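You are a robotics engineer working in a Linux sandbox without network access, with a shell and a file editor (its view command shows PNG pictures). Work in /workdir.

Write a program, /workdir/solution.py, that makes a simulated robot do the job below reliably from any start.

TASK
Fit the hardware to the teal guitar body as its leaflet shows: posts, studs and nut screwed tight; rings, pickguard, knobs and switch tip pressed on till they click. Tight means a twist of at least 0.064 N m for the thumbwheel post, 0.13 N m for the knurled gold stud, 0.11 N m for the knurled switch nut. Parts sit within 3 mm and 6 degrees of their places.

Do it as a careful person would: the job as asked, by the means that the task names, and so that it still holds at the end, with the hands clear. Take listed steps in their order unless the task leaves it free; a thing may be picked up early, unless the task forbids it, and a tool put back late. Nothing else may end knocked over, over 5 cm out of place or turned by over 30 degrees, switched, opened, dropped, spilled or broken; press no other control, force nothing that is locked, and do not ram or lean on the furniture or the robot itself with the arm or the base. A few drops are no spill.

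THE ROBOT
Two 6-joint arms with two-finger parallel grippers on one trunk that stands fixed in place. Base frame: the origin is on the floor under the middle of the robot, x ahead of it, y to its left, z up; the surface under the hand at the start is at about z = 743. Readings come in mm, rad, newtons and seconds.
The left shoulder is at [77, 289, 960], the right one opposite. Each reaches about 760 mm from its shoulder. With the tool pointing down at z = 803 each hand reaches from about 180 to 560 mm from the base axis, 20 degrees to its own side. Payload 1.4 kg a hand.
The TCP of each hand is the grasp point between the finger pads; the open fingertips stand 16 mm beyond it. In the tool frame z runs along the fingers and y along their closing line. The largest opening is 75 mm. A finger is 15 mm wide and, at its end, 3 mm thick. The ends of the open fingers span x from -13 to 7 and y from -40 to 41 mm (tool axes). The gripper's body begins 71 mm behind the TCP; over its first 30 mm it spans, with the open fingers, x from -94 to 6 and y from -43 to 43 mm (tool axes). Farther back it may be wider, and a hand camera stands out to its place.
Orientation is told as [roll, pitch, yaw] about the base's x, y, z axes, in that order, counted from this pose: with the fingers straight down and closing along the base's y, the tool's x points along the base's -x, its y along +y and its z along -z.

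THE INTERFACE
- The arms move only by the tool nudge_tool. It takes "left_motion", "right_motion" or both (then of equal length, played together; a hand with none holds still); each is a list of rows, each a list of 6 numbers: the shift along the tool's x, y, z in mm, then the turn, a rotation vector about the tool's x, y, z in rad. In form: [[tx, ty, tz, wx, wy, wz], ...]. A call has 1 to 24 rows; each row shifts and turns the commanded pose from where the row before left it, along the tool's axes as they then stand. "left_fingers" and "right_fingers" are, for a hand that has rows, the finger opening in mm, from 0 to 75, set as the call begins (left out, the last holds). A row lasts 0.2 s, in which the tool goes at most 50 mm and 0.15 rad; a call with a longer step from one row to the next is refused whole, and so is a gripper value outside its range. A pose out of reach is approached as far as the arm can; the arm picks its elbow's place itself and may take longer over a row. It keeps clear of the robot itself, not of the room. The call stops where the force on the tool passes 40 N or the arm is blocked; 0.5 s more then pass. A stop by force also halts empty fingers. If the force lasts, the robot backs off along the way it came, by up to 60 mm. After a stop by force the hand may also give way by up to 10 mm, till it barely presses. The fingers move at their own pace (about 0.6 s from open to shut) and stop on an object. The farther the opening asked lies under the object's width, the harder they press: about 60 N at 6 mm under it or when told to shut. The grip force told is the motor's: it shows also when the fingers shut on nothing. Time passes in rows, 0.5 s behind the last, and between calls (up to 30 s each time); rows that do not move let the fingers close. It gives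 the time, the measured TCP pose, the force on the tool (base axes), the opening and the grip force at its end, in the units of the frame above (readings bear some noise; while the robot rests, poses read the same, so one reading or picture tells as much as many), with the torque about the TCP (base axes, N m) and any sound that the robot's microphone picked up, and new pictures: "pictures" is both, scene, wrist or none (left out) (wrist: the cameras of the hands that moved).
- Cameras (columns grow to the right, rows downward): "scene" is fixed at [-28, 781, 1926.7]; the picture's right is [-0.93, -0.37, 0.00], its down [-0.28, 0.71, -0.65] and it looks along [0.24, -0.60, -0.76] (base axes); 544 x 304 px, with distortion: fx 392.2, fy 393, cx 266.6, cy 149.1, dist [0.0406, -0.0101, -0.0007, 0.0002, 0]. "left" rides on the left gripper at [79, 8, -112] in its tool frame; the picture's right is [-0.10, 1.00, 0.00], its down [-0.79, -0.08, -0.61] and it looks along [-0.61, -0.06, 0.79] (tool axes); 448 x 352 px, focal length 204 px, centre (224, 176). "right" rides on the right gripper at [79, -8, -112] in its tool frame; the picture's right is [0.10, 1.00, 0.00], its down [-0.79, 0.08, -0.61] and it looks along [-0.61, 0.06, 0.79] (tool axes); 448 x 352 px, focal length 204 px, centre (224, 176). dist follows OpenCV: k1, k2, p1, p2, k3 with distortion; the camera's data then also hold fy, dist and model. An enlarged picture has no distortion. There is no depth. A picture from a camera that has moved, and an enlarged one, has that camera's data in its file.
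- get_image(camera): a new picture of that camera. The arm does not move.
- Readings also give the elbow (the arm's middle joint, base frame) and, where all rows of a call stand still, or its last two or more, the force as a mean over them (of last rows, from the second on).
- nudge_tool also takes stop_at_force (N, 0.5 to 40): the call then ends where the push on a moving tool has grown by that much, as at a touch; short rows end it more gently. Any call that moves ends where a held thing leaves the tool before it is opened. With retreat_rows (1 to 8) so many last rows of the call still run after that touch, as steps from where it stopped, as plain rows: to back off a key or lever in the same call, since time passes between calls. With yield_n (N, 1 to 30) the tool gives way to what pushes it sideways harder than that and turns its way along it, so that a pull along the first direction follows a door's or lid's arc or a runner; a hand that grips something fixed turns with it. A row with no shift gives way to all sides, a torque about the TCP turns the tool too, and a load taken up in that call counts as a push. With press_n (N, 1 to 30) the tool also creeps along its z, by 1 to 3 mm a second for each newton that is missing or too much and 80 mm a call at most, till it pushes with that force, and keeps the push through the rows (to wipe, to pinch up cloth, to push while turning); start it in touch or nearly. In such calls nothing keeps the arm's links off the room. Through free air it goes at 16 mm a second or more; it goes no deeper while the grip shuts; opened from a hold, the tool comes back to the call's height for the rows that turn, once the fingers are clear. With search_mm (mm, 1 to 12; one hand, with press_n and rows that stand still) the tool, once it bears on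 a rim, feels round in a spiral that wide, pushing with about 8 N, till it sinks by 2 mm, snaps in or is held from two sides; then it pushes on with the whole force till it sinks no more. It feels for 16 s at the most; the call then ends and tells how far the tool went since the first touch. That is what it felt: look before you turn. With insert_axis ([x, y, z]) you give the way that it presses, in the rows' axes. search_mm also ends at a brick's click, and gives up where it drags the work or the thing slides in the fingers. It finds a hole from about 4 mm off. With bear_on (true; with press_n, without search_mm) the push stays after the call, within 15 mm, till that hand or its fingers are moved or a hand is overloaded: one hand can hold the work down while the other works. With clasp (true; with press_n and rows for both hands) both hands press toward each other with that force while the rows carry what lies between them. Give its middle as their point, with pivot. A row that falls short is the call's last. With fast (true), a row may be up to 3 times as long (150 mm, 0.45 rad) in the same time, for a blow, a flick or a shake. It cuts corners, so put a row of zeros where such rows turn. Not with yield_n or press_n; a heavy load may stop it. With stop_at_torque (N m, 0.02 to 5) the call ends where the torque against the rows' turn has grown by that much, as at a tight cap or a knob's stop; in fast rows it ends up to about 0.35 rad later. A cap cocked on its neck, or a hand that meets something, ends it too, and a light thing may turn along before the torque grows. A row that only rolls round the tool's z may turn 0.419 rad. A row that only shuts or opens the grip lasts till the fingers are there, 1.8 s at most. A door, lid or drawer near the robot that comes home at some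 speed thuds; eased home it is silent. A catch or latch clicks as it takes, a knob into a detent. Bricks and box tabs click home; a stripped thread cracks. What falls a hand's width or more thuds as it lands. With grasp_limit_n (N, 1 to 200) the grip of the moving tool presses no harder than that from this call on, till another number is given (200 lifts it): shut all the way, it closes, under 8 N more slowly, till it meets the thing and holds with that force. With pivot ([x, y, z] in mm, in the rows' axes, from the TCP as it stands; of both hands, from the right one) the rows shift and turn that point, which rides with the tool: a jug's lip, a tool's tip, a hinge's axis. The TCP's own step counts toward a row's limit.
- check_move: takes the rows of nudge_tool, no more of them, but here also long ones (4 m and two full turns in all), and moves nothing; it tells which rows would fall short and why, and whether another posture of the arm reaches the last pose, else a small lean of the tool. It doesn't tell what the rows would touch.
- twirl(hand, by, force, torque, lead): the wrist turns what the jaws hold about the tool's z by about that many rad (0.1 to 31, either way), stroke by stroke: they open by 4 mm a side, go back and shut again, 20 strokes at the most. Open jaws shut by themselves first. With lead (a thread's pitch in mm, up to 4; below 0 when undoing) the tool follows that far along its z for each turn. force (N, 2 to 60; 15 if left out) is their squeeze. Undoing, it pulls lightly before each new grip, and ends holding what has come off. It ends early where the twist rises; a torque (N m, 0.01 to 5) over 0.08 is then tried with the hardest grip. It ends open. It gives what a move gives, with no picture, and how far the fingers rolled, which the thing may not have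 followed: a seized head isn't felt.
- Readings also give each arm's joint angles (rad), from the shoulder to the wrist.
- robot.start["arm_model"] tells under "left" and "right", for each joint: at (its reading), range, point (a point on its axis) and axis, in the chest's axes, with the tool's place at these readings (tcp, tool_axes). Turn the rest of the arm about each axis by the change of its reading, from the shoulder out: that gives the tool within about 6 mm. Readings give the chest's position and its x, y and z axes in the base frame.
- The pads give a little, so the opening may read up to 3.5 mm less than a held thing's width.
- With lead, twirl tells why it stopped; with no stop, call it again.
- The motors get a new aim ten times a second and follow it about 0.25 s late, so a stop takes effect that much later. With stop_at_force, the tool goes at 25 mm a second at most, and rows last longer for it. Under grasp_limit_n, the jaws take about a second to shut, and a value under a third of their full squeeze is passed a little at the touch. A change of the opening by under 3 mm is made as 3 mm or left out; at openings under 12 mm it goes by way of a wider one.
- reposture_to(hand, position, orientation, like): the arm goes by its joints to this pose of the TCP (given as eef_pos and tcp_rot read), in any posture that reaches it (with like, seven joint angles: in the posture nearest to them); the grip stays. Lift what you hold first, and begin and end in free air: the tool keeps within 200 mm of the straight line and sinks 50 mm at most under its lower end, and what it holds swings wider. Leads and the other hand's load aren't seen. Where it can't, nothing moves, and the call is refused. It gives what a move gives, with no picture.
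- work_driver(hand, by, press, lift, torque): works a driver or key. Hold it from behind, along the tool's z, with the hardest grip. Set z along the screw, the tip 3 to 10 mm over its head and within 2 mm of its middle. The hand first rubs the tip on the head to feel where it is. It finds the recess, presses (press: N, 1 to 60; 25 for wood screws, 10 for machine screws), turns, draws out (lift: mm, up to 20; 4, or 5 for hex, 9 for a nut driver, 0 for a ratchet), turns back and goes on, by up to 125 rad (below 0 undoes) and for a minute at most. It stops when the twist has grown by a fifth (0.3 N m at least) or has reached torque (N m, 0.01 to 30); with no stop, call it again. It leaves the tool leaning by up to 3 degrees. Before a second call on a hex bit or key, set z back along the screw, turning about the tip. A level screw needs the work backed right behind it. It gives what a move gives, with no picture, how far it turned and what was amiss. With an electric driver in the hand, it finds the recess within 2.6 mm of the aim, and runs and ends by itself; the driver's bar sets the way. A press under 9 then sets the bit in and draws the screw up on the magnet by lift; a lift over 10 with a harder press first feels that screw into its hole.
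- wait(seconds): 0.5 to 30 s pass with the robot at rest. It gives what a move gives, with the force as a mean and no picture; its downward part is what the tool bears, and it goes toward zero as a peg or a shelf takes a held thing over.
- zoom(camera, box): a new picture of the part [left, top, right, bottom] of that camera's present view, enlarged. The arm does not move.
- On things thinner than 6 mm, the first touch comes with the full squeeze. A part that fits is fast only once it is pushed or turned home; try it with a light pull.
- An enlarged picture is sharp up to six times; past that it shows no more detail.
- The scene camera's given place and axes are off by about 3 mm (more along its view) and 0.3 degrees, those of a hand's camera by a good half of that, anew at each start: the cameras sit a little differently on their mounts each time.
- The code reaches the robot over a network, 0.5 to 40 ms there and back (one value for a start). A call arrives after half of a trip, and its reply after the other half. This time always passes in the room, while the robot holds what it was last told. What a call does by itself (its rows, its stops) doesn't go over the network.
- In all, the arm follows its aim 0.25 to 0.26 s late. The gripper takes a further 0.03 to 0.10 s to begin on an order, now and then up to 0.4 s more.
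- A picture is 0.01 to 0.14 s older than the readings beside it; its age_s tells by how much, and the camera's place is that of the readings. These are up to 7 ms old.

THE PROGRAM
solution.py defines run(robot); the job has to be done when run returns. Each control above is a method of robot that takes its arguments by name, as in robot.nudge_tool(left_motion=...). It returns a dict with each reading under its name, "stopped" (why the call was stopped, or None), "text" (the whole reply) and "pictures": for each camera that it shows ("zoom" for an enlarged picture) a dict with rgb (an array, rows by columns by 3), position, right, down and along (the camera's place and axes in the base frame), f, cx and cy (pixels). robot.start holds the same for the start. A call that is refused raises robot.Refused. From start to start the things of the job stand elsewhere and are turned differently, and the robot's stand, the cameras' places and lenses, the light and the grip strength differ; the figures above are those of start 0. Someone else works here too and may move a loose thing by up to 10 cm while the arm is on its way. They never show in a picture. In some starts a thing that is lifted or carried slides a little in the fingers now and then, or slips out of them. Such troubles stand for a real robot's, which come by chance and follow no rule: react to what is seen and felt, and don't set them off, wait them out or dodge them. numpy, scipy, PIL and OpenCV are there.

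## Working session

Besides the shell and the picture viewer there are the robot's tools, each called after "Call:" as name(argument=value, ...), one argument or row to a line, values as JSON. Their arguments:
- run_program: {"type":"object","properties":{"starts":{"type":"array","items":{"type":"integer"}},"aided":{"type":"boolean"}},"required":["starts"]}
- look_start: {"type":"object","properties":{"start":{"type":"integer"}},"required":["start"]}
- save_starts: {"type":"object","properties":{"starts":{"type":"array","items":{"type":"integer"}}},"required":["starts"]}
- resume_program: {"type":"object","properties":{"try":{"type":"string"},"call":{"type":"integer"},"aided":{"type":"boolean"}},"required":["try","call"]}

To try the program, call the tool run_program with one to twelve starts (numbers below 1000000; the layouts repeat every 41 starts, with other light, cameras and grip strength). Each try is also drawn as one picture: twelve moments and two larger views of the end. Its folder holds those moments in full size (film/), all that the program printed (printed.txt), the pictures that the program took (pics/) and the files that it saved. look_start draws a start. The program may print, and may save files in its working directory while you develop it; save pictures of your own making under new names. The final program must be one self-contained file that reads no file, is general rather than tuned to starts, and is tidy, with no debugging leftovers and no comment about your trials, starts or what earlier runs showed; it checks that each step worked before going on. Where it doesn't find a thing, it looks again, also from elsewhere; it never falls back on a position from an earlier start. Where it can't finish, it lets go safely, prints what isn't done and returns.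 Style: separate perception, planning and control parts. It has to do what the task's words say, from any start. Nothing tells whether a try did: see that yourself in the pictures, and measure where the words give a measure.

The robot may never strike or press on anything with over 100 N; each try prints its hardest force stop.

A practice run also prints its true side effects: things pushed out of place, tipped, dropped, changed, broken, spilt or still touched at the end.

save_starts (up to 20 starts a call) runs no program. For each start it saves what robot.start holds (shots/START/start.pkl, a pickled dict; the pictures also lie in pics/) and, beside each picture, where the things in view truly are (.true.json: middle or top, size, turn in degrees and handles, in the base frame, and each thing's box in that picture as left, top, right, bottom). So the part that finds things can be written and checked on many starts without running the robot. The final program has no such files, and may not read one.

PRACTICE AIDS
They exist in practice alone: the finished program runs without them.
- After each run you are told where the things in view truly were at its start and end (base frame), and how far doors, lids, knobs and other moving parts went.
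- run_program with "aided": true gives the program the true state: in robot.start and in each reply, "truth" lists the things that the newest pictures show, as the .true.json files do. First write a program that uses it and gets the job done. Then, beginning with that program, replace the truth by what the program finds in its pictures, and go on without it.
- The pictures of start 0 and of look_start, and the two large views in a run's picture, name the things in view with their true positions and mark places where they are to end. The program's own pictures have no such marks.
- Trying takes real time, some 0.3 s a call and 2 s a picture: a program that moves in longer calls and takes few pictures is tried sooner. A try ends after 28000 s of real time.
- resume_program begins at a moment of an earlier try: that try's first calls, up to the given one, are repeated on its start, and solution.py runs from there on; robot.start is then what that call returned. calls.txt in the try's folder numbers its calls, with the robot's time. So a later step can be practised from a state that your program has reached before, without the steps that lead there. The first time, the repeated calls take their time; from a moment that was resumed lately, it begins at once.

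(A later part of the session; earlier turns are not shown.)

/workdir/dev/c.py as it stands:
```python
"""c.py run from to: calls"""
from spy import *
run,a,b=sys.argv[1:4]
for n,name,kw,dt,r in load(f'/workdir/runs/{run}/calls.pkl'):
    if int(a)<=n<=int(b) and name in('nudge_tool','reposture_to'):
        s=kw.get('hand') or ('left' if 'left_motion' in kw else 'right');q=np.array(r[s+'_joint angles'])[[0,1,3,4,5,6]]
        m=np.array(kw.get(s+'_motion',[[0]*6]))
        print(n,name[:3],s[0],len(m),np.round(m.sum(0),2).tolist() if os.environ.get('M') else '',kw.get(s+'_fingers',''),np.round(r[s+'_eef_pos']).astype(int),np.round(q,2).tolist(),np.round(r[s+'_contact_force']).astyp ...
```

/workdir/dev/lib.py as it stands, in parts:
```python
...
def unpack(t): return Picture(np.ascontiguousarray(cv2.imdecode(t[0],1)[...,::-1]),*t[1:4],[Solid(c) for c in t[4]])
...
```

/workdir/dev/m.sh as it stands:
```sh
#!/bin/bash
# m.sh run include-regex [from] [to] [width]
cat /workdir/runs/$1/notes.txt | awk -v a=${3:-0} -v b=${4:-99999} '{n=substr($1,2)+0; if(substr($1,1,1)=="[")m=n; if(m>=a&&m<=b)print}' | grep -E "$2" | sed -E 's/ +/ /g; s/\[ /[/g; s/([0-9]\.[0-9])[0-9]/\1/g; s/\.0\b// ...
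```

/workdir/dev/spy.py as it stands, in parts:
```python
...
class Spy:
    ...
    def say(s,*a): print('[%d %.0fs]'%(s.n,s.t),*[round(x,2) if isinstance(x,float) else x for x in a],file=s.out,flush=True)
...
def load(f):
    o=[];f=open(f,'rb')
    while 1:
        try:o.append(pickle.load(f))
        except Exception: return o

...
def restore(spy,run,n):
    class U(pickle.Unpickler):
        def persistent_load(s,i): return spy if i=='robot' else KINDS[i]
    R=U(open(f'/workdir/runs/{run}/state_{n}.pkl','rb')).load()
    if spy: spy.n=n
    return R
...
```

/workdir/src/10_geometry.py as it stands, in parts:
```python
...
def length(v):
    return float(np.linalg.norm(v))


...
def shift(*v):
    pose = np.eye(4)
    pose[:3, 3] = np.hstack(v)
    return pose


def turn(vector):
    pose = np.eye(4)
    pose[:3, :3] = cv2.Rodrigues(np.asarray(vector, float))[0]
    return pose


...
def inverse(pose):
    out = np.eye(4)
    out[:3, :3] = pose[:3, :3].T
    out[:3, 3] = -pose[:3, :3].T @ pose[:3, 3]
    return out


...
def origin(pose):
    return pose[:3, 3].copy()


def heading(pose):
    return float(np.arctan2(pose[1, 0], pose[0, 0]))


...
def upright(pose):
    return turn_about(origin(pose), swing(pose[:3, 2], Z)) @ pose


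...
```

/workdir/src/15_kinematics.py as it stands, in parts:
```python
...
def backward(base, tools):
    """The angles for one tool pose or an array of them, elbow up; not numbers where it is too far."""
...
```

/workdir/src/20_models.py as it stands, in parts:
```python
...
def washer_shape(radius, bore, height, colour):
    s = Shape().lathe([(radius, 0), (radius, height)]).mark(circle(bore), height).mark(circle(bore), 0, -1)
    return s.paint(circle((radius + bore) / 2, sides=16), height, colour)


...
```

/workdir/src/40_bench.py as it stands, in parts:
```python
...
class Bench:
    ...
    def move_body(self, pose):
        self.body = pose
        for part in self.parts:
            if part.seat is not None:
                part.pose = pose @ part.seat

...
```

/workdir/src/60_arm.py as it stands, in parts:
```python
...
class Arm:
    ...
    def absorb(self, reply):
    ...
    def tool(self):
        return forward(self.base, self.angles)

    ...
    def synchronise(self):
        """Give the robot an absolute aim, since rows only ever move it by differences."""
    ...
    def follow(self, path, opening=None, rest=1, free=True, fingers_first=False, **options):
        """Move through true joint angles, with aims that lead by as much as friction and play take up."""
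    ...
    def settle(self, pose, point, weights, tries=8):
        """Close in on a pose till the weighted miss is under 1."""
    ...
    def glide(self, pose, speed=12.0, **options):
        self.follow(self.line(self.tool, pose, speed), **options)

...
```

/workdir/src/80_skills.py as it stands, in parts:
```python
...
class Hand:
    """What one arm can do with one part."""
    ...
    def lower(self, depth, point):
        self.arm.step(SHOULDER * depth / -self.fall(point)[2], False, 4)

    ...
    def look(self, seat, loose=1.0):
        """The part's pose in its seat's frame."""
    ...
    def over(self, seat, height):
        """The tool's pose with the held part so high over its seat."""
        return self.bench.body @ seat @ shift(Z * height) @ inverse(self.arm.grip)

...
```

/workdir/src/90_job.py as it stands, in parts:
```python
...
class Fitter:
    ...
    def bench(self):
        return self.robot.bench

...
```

View /workdir/v/a.png

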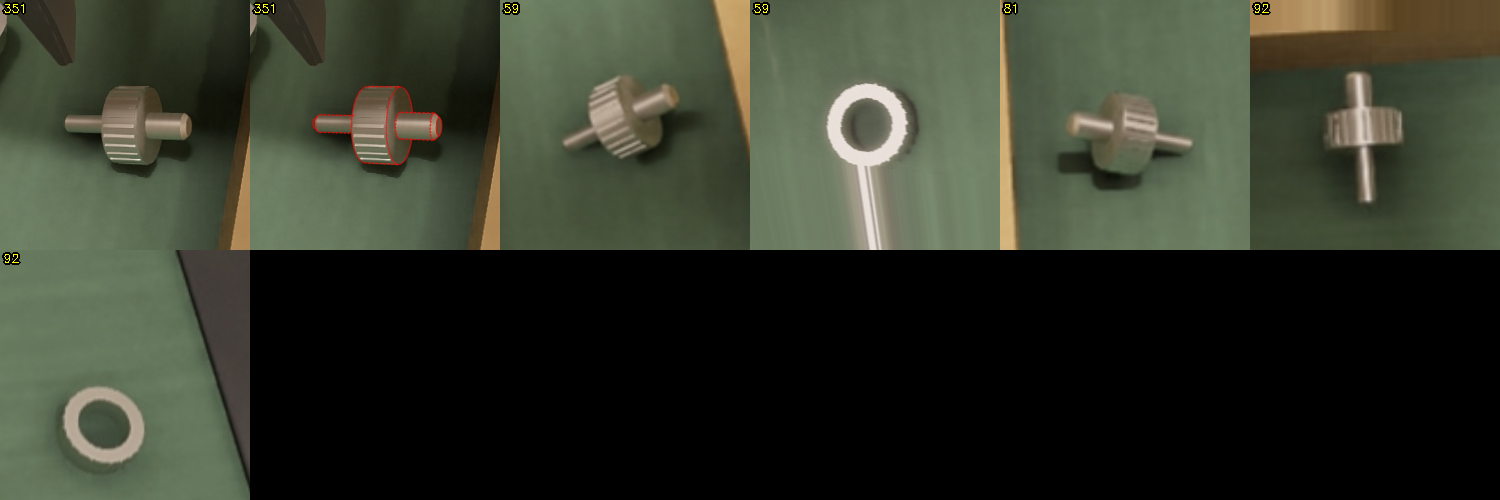

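```bash
cd /workdir && cat > dev/d61.py <<'EOF'
from spy import *
P=[]
for run in ('029_start2','029_start9','029_start19'):
    F=restore(None,run,128 if run!='029_start9' else 129)
    D=[d for d in load(f'/workdir/runs/{run}/pics.pkl') if d.get('kind')=='switch nut' and d['reach']==5][1::5][:3]
    P+=[(unpack(d['pic']),d['pose'],F.bench.table) for d in D]
for bore in (6.3,6.5,6.7):
  for h in (6.8,7.0,7.25,7.5):
    sh=washer_shape(10.12,bore,h,STEEL);o=[]
    for p,pose,tb in P:
        g=upright(pose);g[:3,3]=p.eye+(origin(pose)-p.eye)*1.106
        s=fit(sh,g,[p],(),(10,.01),(8,5,3,3));o.append((s.support,s.pose[2,3]-tb))
    o=np.array(o);print(bore,h,o[:,0].mean().round(3),o[:,1].round(1))
EOF
cd dev; python d61.py; cd ..; for s in 2 9 19; do dev/m.sh 029_start$s '=====|part 5' | awk '/19 switch tip/{f=1} f&&/foot/{print; if(++n>1)exit}'; done
```

```text
6.3 6.8 0.659 [ 2.3  2.1  1.6 -8.6  2.9  5.5 -5.3 -6.  -6.2]
6.3 7.0 0.681 [ 1.6  1.5  0.8 -9.2  2.4  5.1 -6.1 -6.7 -6.8]
6.3 7.25 0.701 [  0.8   0.6   0.1 -10.    1.4   3.6  -7.   -7.6  -7.6]
6.3 7.5 0.705 [  0.1  -0.2  -0.7 -10.8   0.2   2.   -7.8  -8.5  -8.4]
6.5 6.8 0.769 [ 2.5  2.3  1.7 -8.4  2.8  5.4 -5.1 -5.7 -5.9]
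6.5 7.0 0.792 [ 1.8  1.7  1.1 -9.   2.5  5.  -5.8 -6.5 -6.6]
6.5 7.25 0.809 [ 1.   0.8  0.2 -9.8  1.5  3.7 -6.8 -7.4 -7.4]
6.5 7.5 0.807 [  0.2  -0.   -0.5 -10.6   0.2   2.1  -7.6  -8.3  -8.2]
6.7 6.8 0.845 [ 1.9  1.9  1.3 -8.8  2.1  4.9 -5.7 -6.4 -6.5]
6.7 7.0 0.874 [ 1.5  1.4  0.7 -9.3  2.   4.6 -6.3 -6.9 -7. ]
6.7 7.25 0.906 [  0.8   0.6   0.  -10.1   1.2   3.4  -7.1  -7.8  -7.8]
6.7 7.5 0.915 [  0.1  -0.2  -0.7 -10.9   0.1   2.   -7.9  -8.6  -8.6]
[484 589s] part 5 sup 0.8 hue 1 merit 0.8 moved [-0.2 -0.4 -0.6] lean 0 foot -0.9
[488 592s] part 5 sup 0.7 hue 0.9 merit 0.7 moved [-0.2 -0.6 -0.3] lean 0 foot -1.2
[629 794s] part 5 sup 0.8 hue 1 merit 0.8 moved [-0.5 -0.1 -0.5] lean 0 foot 2.8
[634 797s] part 5 sup 0.8 hue 1 merit 0.8 moved [-0.5 0.5 -0.1 ] lean 0 foot 2.7
[820 976s] part 5 sup 0.8 hue 1 merit 0.8 moved [-0.7 -0.7 0.2] lean 0 foot -3.2
[823 978s] part 5 sup 0.8 hue 1 merit 0.8 moved [0.7 -0.5 -0.1] lean 0 foot -3.3
```

```bash
cd /workdir && cat > dev/d61.py <<'EOF'
from spy import *
sh=washer_shape(10.12,6.8,7.45,STEEL)
for run in ('029_start2','029_start9','029_start19'):
    F=restore(None,run,128 if run!='029_start9' else 129)
    D=[d for d in load(f'/workdir/runs/{run}/pics.pkl') if d.get('kind')=='switch nut'][:11];o=[]
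    for d in D:
        p=unpack(d['pic']);pose=d['pose']
        g=upright(pose);g[:3,3]=p.eye+(origin(pose)-p.eye)*1.106
        s=fit(sh,g,[p],(),(10,.01),(8,5,3,3));o.append('%d:%.0f>%.1f(%.2f,x%.0f)'%(d['n'],p.eye[2]-F.bench.table,s.pose[2,3]-F.bench.table,s.support,s.pose[0,3]))
    print(run,*o)
EOF
cd dev; python d61.py; cd ..; dev/m.sh 029_start9 'plan switch nut' | head -4 | cut -c1-90; dev/m.sh 029_start19 'plan switch nut' | head -2| cut -c1-90
```

```text
029_start2 274:181>-3.0(0.86,x305) 276:161>-0.8(0.89,x305) 281:150>-0.0(0.90,x304) 283:148>-0.5(0.90,x304) 294:238>-17.0(0.86,x300) 300:186>-3.5(0.89,x302) 303:160>-1.5(0.90,x302) 306:148>-1.3(0.90,x302) 317:237>-17.0(0.87,x300) 323:186>-3.5(0.89,x303) 326:162>-1.8(0.90,x303)
029_start9 362:133>0.1(0.91,x307) 368:185>-14.5(0.87,x307) 370:151>-11.8(0.88,x307) 375:136>-10.9(0.88,x306) 377:136>-11.0(0.88,x306) 390:225>-17.2(0.85,x310) 393:182>-15.1(0.87,x309) 399:129>-0.2(0.90,x308) 405:185>-14.7(0.86,x309) 407:150>-11.7(0.90,x308) 410:136>-10.6(0.87,x308)
029_start19 609:182>-11.1(0.85,x309) 612:153>-9.2(0.88,x309) 619:138>-7.9(0.88,x309) 630:231>-15.5(0.86,x309) 636:184>-11.4(0.85,x309) 639:150>-9.1(0.87,x308) 641:138>-8.1(0.88,x309) 652:231>-15.6(0.85,x309) 658:184>-11.2(0.85,x309) 660:152>-8.9(0.87,x309) 667:139>-8.5(0.89,x309)
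[358 380s] plan switch nut n 74 total 4.2 pick 1.8 put 2.4 right tilt 0.4 0.4 from [303.7 
[362 392s] plan switch nut n 74 total 4.4 pick 0 put 0 left tilt -0 -0 from [303.8 246.9 7
[368 406s] plan switch nut n 74 total 4.4 pick 0 put 0 left tilt -0 -0 from [303.7 251.4 7
[390 435s] plan switch nut n 75 total 4.6 pick 0 put 0 left tilt 0 -0 from [301.9 249.3 75
[605 639s] plan switch nut n 1 total 0 pick 0 put 0 right tilt 0 -0 from [301.3 125.7 756.
[609 669s] plan switch nut n 1 total 0 pick 0 put 0 right tilt -0 -0 from [301.3 127.5 754
```

```bash
cd /workdir && dev/m.sh 029_start16 '=====|closed|TROUB| at |pressed|heard|MISS' 315 458 100 | head -48
```

```text
[315 306s] at [0.4 -0.7 0.3 -0.3 -0 0.1] F [0.5 0.2 -1.1] open 53.5
[315 306s] ===== 9 pickup ring
[329 319s] closed 44.5 46.1 [0.2 0 0]
[335 326s] at [-1.2 2.1 19.9 0.4 0.1 0.3] F [-0.2 -0.7 0.3] open 44.5
[338 327s] at [-0.2 1. 12.8 0.1 0.1 0] F [1.2 0.8 1.1] open 44.5
[342 329s] at [0 -0.1 12.8 -0.1 0 0] F [-2.1 -0.6 -0.6] open 44.5
[346 330s] at [0.9 -0.3 12.9 -0.1 -0.2 0.2] F [1.9 2.1 0.5] open 44.5
[349 332s] at [1.1 -0.1 11.5 -0 -0.2 0.2] F [-0.9 -1.2 3.8] open 44.5
[349 332s] MISSED
[352 333s] at [-1.5 0.1 14.2 0 0.4 -0.3] F [0.3 0.1 -2.3] open 44.5
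[357 335s] at [0.3 -1 12.7 -0.2 -0.1 0] F [1.8 1.7 0. ] open 44.5
[360 337s] at [0 -0.5 11.3 0.2 0.3 -0] F [-3.3 -1.9 2.5] open 44.5
[360 337s] MISSED
[363 338s] at [0.8 0.4 13.1 0.2 -0.3 0] F [-1. 0.4 -0.4] open 44.5
[366 339s] at [1.4 -0.3 11.3 0.1 -0.4 0] F [-2.3 -2.4 3. ] open 44.5
[366 339s] MISSED
[369 340s] at [-1.9 2 14 0.2 0.3 0] F [2. 1.8 -1.5] open 44.5
[373 342s] at [0.6 -1.3 11.7 -0.3 -0.2 0] F [1. -0.1 1.5] open 44.5
[376 343s] at [0.7 -1.5 14.2 -0.5 -0.4 0] F [1.3 0.4 -1.3] open 44.5
[379 344s] at [0.3 -1 11.5 -0.2 0. 0] F [-0.3 -0.5 5.4] open 44.5
[379 344s] MISSED
[382 346s] at [-0.4 2.3 13.8 0.2 -0.1 -0] F [2.3 1.9 -1.8] open 44.5
[387 348s] at [0.6 -1.2 12.8 -0.3 -0.3 0.3] F [-0.9 -0.2 -0.3] open 44.5
[391 349s] at [0.4 -0.8 12.4 -0.2 -0.3 0] F [1.9 1.2 -0.2] open 44.5
[394 351s] at [0 -0.2 11.4 0 0 -0] F [-2.3 -1.5 3.4] open 44.5
[394 351s] MISSED
[397 352s] at [-1.1 1.3 17.8 0.1 0 0.2] F [-1.3 -1.4 -2.1] open 44.5
[402 354s] at [0.1 -1.4 13.4 -0.6 -0.2 -0] F [-0.3 0.3 0.4] open 44.5
[408 358s] at [-0.7 -0.2 11.6 -0.3 -0.2 -0] F [-2.4 -2.3 0.9] open 44.5
[411 359s] at [-0.7 -0.2 11.5 -0.2 0 -0.1] F [-2.5 -1.8 4.2] open 44.5
[411 359s] MISSED
[414 360s] at [-1.5 2.9 11.8 0.4 0.3 0] F [-1.9 -1.6 -0.4] open 44.5
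[417 361s] at [1.1 -0.4 11.9 -0.5 -0.4 0] F [2.6 1.9 -0.7] open 44.5
[420 362s] at [0.9 -0.2 11.7 -0.4 -0.4 0.1 ] F [1. 0. 4.9] open 44.5
[420 362s] MISSED
[423 364s] at [-0.7 1.7 12. 0.4 0.2 0] F [-2.8 -2.2 0.5] open 44.5
[430 368s] at [1.1 -0 14.1 0.1 -0 -0] F [-1.6 -0.1 -1. ] open 44.5
[436 371s] at [0.7 0.4 13.2 0.2 -0 0.1] F [-0.6 -0.1 1.2] open 44.5
[439 372s] at [-0.7 1.6 3.7 0.7 0.7 0] F [0.4 0.2 0.6] open 44.5
[442 373s] at [0 -0.2 1.7 0.2 0 0] F [1.9 2.1 -0.8] open 44.5
[443 375s] pressed 4 [0.1 0.2 7] [] [-0.5 0.3 0.6 0.2 0 0]
[446 377s] at [-0 -0 2.1 0.2 -0. 0] F [-2.7 -1.7 -1.2] open 44.5
[447 379s] pressed 16 [1.3 1.1 17.8] [] [-1. 0.3 0.9 0.3 0.2 0]
[450 380s] at [-0.4 -0 1.7 0.2 0.1 0] F [-2.1 -1. 0.6] open 44.5
[451 382s] >> nudge_tool {'heard': 'snap'}
[451 382s] pressed 23 [1.2 0.4 23.9] ['snap'] [-3.1 3.7 -2.6 0.9 0.6 0]
[454 384s] at [-0.1 0.1 0.5 0.2 -0 -0] F [1.3 -0.1 1.9] open 44.5
[458 388s] at [-0 0.2 1 -0.2 0.9 -0.2] F [0.5 -0.1 -0.5] open 61.6
```

```bash
cd /workdir && python dev/c.py 029_start16 343 350 | cut -c1-120; cat > solution.py <<'EOF'
def run(robot):
    s=robot.start;print({k:v for k,v in s.items() if k.startswith('right') and ('pos' in k or 'rot' in k or 'force' in k)})
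    r=robot.nudge_tool(right_motion=[[0]*6]*4,press_n=6,search_mm=3)
    print(r['text'][:900])
EOF
```

```text
343 nud r 1   [412 -23 820] [0.63, 0.85, 1.24, 0.96, 1.63, 0.61] [ 2  2 -1] 44.5 []
344 nud r 1   [412 -23 819] [0.63, 0.85, 1.24, 0.96, 1.63, 0.61] [2 2 0] 44.5 []
347 nud r 4   [411 -22 817] [0.64, 0.86, 1.24, 0.96, 1.63, 0.61] [-1 -1  4] 44.5 []
350 nud r 2   [412 -26 821] [0.63, 0.85, 1.23, 0.97, 1.64, 0.62] [ 0  0 -2] 44.5 []
```

Call:
resume_program(
  try="029_start16",
  call=347,
  aided=true,
)

```text
start 16: the program ran to its end; ended at 349 s after 1 calls; force stops 0; side effects: eg ring is still touched; picture: runs/030_start16/film.png
truly, at the start (base frame, mm): cream humbucker middle [436.0, -504.0, 751.0], turned -176.0 degrees; silver humbucker middle [273.0, -388.0, 751.0], turned -159.0 degrees; black humbucker middle [275.0, -497.0, 751.0], turned 168.0 degrees; saddle bridge middle [742.0, 247.0, 746.0], turned -29.0 degrees; gold tailpiece middle [562.0, 290.0, 747.0], turned 0.0 degrees; round switch plate middle [684.0, -297.0, 741.0], turned 106.0 degrees; thumbwheel post middle [265.0, 436.0, 755.0], turned 176.0 degrees; thumbwheel post middle [378.0, 384.0, 755.0], turned -40.0 degrees; knurled gold stud middle [502.0, 221.0, 753.0], turned 144.0 degrees; knurled gold stud middle [615.0, 262.0, 753.0], turned -28.0 degrees; pickup ring middle [411.0, -313.0, 744.0], turned -88.0 degrees; pickup ring middle [384.0, -393.0, 744.0], turned 65.0 degrees; pickup ring middle [646.0, -443.0, 744.0], turned -79.0 degrees; cream pickguard middle [539.0, -398.0, 755.0], turned -87.0 degrees; amber volume knob middle [508.0, 357.0, 748.0], turned -130.0 degrees; amber volume knob middle [320.0, 403.0, 748.0], turned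 -131.0 degrees
truly, at the end (base frame, mm): cream humbucker middle [419.0, -133.0, 784.0], turned 90.0 degrees; silver humbucker middle [419.0, -76.0, 784.0], turned -90.0 degrees; black humbucker middle [419.0, -21.0, 784.0], turned -90.0 degrees; saddle bridge middle [742.0, 247.0, 746.0], turned -29.0 degrees; gold tailpiece middle [562.0, 290.0, 747.0], turned 0.0 degrees; round switch plate middle [684.0, -297.0, 741.0], turned 106.0 degrees; thumbwheel post middle [265.0, 436.0, 755.0], turned 176.0 degrees; thumbwheel post middle [378.0, 384.0, 755.0], turned -40.0 degrees; knurled gold stud middle [502.0, 221.0, 753.0], turned 144.0 degrees; knurled gold stud middle [615.0, 262.0, 753.0], turned -28.0 degrees; pickup ring middle [421.0, -18.0, 800.0], turned -91.0 degrees; pickup ring middle [384.0, -393.0, 744.0], turned 65.0 degrees; pickup ring middle [646.0, -443.0, 744.0], turned -79.0 degrees; cream pickguard middle [539.0, -398.0, 755.0], turned -87.0 degrees; amber volume knob middle [508.0, 357.0, 748.0], turned -130.0 degrees; amber volume knob middle [320.0, 403.0, 748.0], turned -131.0 degrees
{'right_eef_pos': [411.2, -22.3, 817.3], 'right_tcp_rot': [0.002, -0.108, 0.022], 'right_contact_force': [-0.8, -0.6, 3.8], 'right_finger_force': 50.4}
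t: 348.9
left_eef_pos: [285.5, 448.0, 979.8]
left_tcp_rot: [-0.009, -0.035, -0.024]
left_contact_force: [-0.2, 0.2, -0.2]
left_mean force: [0.07, 0.09, 0.08]
left_moment: [0.02, 0.02, 0.04]
left_opening: 75.0
left_finger_force: 0.0
left_joint angles: [-0.513, 0.108, 0.0, 1.707, 1.302, 1.545, -0.538]
left_elbow: [102.0, 324.0, 1222.1]
right_eef_pos: [411.5, -21.8, 816.8]
right_tcp_rot: [0.0, -0.105, 0.012]
right_contact_force: [-0.6, -0.9, 7.6]
right_mean force: [-0.35, -0.49, 7.17]
right_moment: [-0.13, -0.22, 0.04]
right_opening: 44.5
right_finger_force: 49.7
right_joint angles: [0.635, 0.866, 0.0, 1.229, 0.963, 1.632, 0.621]
right_elbow: [238.1, -169.2, 1131.1]
right joints allow a turn about the tool's z of: [1.396, -2.793]
the right tool went since the first touch: [0.5, 0.5, -0.1]
chest position: [-0.0, -0.0, 959.8]
chest axes: [[1.0, 0.0, 0.0001], [0.0, 1.0, 0.0], [-0.0001, 0.0, 1.
```

```bash
cd /workdir && cat dev/head.txt - > solution.py <<'EOF'
from steps import *
def work(robot):
    F=restore(robot,'029_start16',315);robot.n=347;arm=F.robot.right;b=F.bench
    D=[d for d in load('/workdir/runs/029_start16/pics.pkl') if d['n'] in (348,349)]
    part=min([p for p in b.parts if p.kind is RING],key=lambda p:length(p.middle-[411,-313,744]))
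    arm.absorb(robot.start);arm.aim=arm.motors.copy();arm.synchronise()
    arm.held=part;arm.width=46.1;arm.grip=inverse(D[0]['tool'])@D[0]['pose'];b.move_body(D[1]['pose']);part.pose=D[0]['pose']
    h=Hand(F.robot,arm,part);seat=STEPS[9][1]
    if abs(heading(inverse(b.body@seat)@part.pose))>1: seat=seat@turn(Z*np.pi)
    level=11.3;rng=np.random.default_rng(1)
    for k in range(27):
        R,deep,turns=[(2.0,3,3),(3.5,3,3),(2.0,1.5,3)][k%3]
        arm.glide(h.over(seat,level+3.5),4);h.look(seat);a=rng.uniform(0,6.28)
        arm.settle(shift(np.cos(a),np.sin(a),0)@h.over(seat,level+1.5),origin(arm.grip),np.diag([1.4,1.4,1,40,40,70]),4)
        h.lower(arm.tool[2,3]-h.over(seat,level-4)[2,3],origin(arm.grip));p0=h.look(seat)
        if p0[2,3]<level-1.8: say('RES direct');continue
        s=np.linspace(0,1,23)[1:];r=R*np.minimum(s*1.3,(1.02-s)*5).clip(0,1)
        arm.follow(backward(arm.base,np.array([shift(q*np.cos(t),q*np.sin(t),0)@h.over(seat,level-deep) for q,t in zip(r,s*turns*2*np.pi)])),free=False)
        p1=h.look(seat);say('RES',R,deep,six(p0)[[0,1,2,5]],'->',six(p1)[[0,1,2,5]],arm.force)
EOF
```

```text
(no output)
```

Call:
resume_program(
  try="029_start16",
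  call=347,
  aided=true,
)

```text
start 16: the program ran to its end; ended at 575 s after 306 calls; force stops 0; side effects: eg ring is still touched; picture: runs/031_start16/film.png
truly, at the start (base frame, mm): cream humbucker middle [436.0, -504.0, 751.0], turned -176.0 degrees; silver humbucker middle [273.0, -388.0, 751.0], turned -159.0 degrees; black humbucker middle [275.0, -497.0, 751.0], turned 168.0 degrees; saddle bridge middle [742.0, 247.0, 746.0], turned -29.0 degrees; gold tailpiece middle [562.0, 290.0, 747.0], turned 0.0 degrees; round switch plate middle [684.0, -297.0, 741.0], turned 106.0 degrees; thumbwheel post middle [265.0, 436.0, 755.0], turned 176.0 degrees; thumbwheel post middle [378.0, 384.0, 755.0], turned -40.0 degrees; knurled gold stud middle [502.0, 221.0, 753.0], turned 144.0 degrees; knurled gold stud middle [615.0, 262.0, 753.0], turned -28.0 degrees; pickup ring middle [411.0, -313.0, 744.0], turned -88.0 degrees; pickup ring middle [384.0, -393.0, 744.0], turned 65.0 degrees; pickup ring middle [646.0, -443.0, 744.0], turned -79.0 degrees; cream pickguard middle [539.0, -398.0, 755.0], turned -87.0 degrees; amber volume knob middle [508.0, 357.0, 748.0], turned -130.0 degrees; amber volume knob middle [320.0, 403.0, 748.0], turned -131.0 degrees
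truly, at the end (base frame, mm): cream humbucker middle [419.0, -133.0, 784.0], turned 90.0 degrees; silver humbucker middle [419.0, -76.0, 784.0], turned -90.0 degrees; black humbucker middle [419.0, -20.0, 784.0], turned -90.0 degrees; saddle bridge middle [742.0, 247.0, 746.0], turned -29.0 degrees; gold tailpiece middle [562.0, 290.0, 747.0], turned 0.0 degrees; round switch plate middle [684.0, -297.0, 741.0], turned 106.0 degrees; thumbwheel post middle [265.0, 436.0, 755.0], turned 176.0 degrees; thumbwheel post middle [378.0, 384.0, 755.0], turned -40.0 degrees; knurled gold stud middle [502.0, 221.0, 753.0], turned 144.0 degrees; knurled gold stud middle [615.0, 262.0, 753.0], turned -28.0 degrees; pickup ring middle [418.0, -21.0, 795.0], turned -90.0 degrees; pickup ring middle [384.0, -393.0, 744.0], turned 65.0 degrees; pickup ring middle [646.0, -443.0, 744.0], turned -79.0 degrees; amber volume knob middle [508.0, 357.0, 748.0], turned -130.0 degrees; amber volume knob middle [320.0, 403.0, 748.0], turned -131.0 degrees; black tone knob middle [258.0, 303.0, 748.0], turned -44.0 degrees
```

```bash
cd /workdir && dev/m.sh 031_start16 'RES|Error|Trouble|File' | cut -d' ' -f3- | sort
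```

```text
RES 2 1.5 [-0.1 -0.9 11.2 -0] -> [0.6 0.2 11.5 -0] [-1.7 -1.9 2.6]
RES 2 1.5 [-0.2 -0.4 11.4 0.2] -> [0.1 -0.1 11.5 0] [-2.4 -2.9 -0.2]
RES 2 1.5 [-1.1 1.4 11.4 -0] -> [-1.2 0 11.3 -0] [-2.6 -1.8 2.1]
RES 2 1.5 [1 0.3 11.3 0] -> [-0.4 0.9 8.4 -0.1] [-2. -2.1 -0.6]
RES 2 1.5 [1.5 0.8 11.2 -0] -> [-1.2 1.4 6.9 -0.2] [-1.9 -2.3 0.7]
RES 2 1.5 [1.6 -0.9 11.5 -0] -> [0.1 -0.1 8 -0.1] [-1.4 -1.3 0.6]
RES 2 3 [-0.1 -0.8 11.4 0] -> [0 -0.9 11.4 -0] [-2. -1.7 2.4]
RES 2 3 [-0.1 -1.3 11.5 0.2] -> [0.6 -0.4 11.5 -0.1 ] [-1. -3. 2.4]
RES 2 3 [-0.4 2.2 11.3 -0] -> [-0.7 1.5 7.3 -0.2] [-1.7 -0.6 0.8]
RES 2 3 [-1. -0.7 11.4 -0] -> [0.9 -0.6 11.3 0. ] [-2.7 -2. 2.3]
RES 2 3 [0.3 -2 11.4 -0.1] -> [-1.1 -0.5 7.3 -0] [-1. -0.5 0.1]
RES 2 3 [1.1 -0.4 11.4 -0] -> [0.5 -0.2 11.5 0.2] [-1.6 -2.3 1.8]
RES 2 3 [2 -1.3 12.1 -0.1] -> [1.5 0.4 11.4 -0] [-1.5 -2. 1.9]
RES 3.5 3 [-0.1 -0.6 11.5 -0.1] -> [-1. 1.5 4 -0] [-0.7 -0.2 -0.8]
RES 3.5 3 [-1.2 0.3 11.5 -0.1] -> [0.2 1.6 6.3 -0] [-2.3 -1.5 0. ]
RES 3.5 3 [-1.5 0.9 11.9 0. ] -> [-0.1 0.5 3.7 -0] [-1.9 -2.2 -0.6]
RES 3.5 3 [-1.7 0.5 11.5 0.1] -> [-0.8 0.7 6.4 -0.1] [-2.7 -1.8 0.3]
RES 3.5 3 [0 -2.4 11.7 -0] -> [0.9 0.6 11.4 -0] [-1.8 -2.3 2. ]
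RES 3.5 3 [0.3 0.9 11.2 -0] -> [2.3 1.5 11.4 0.1] [-1.7 -2.3 2. ]
RES 3.5 3 [0.7 0.6 11.1 -0.3] -> [0.4 1 5.8 -0] [-0.6 -2.1 0.3]
RES direct
RES direct
RES direct
RES direct
RES direct
RES direct
RES direct
```

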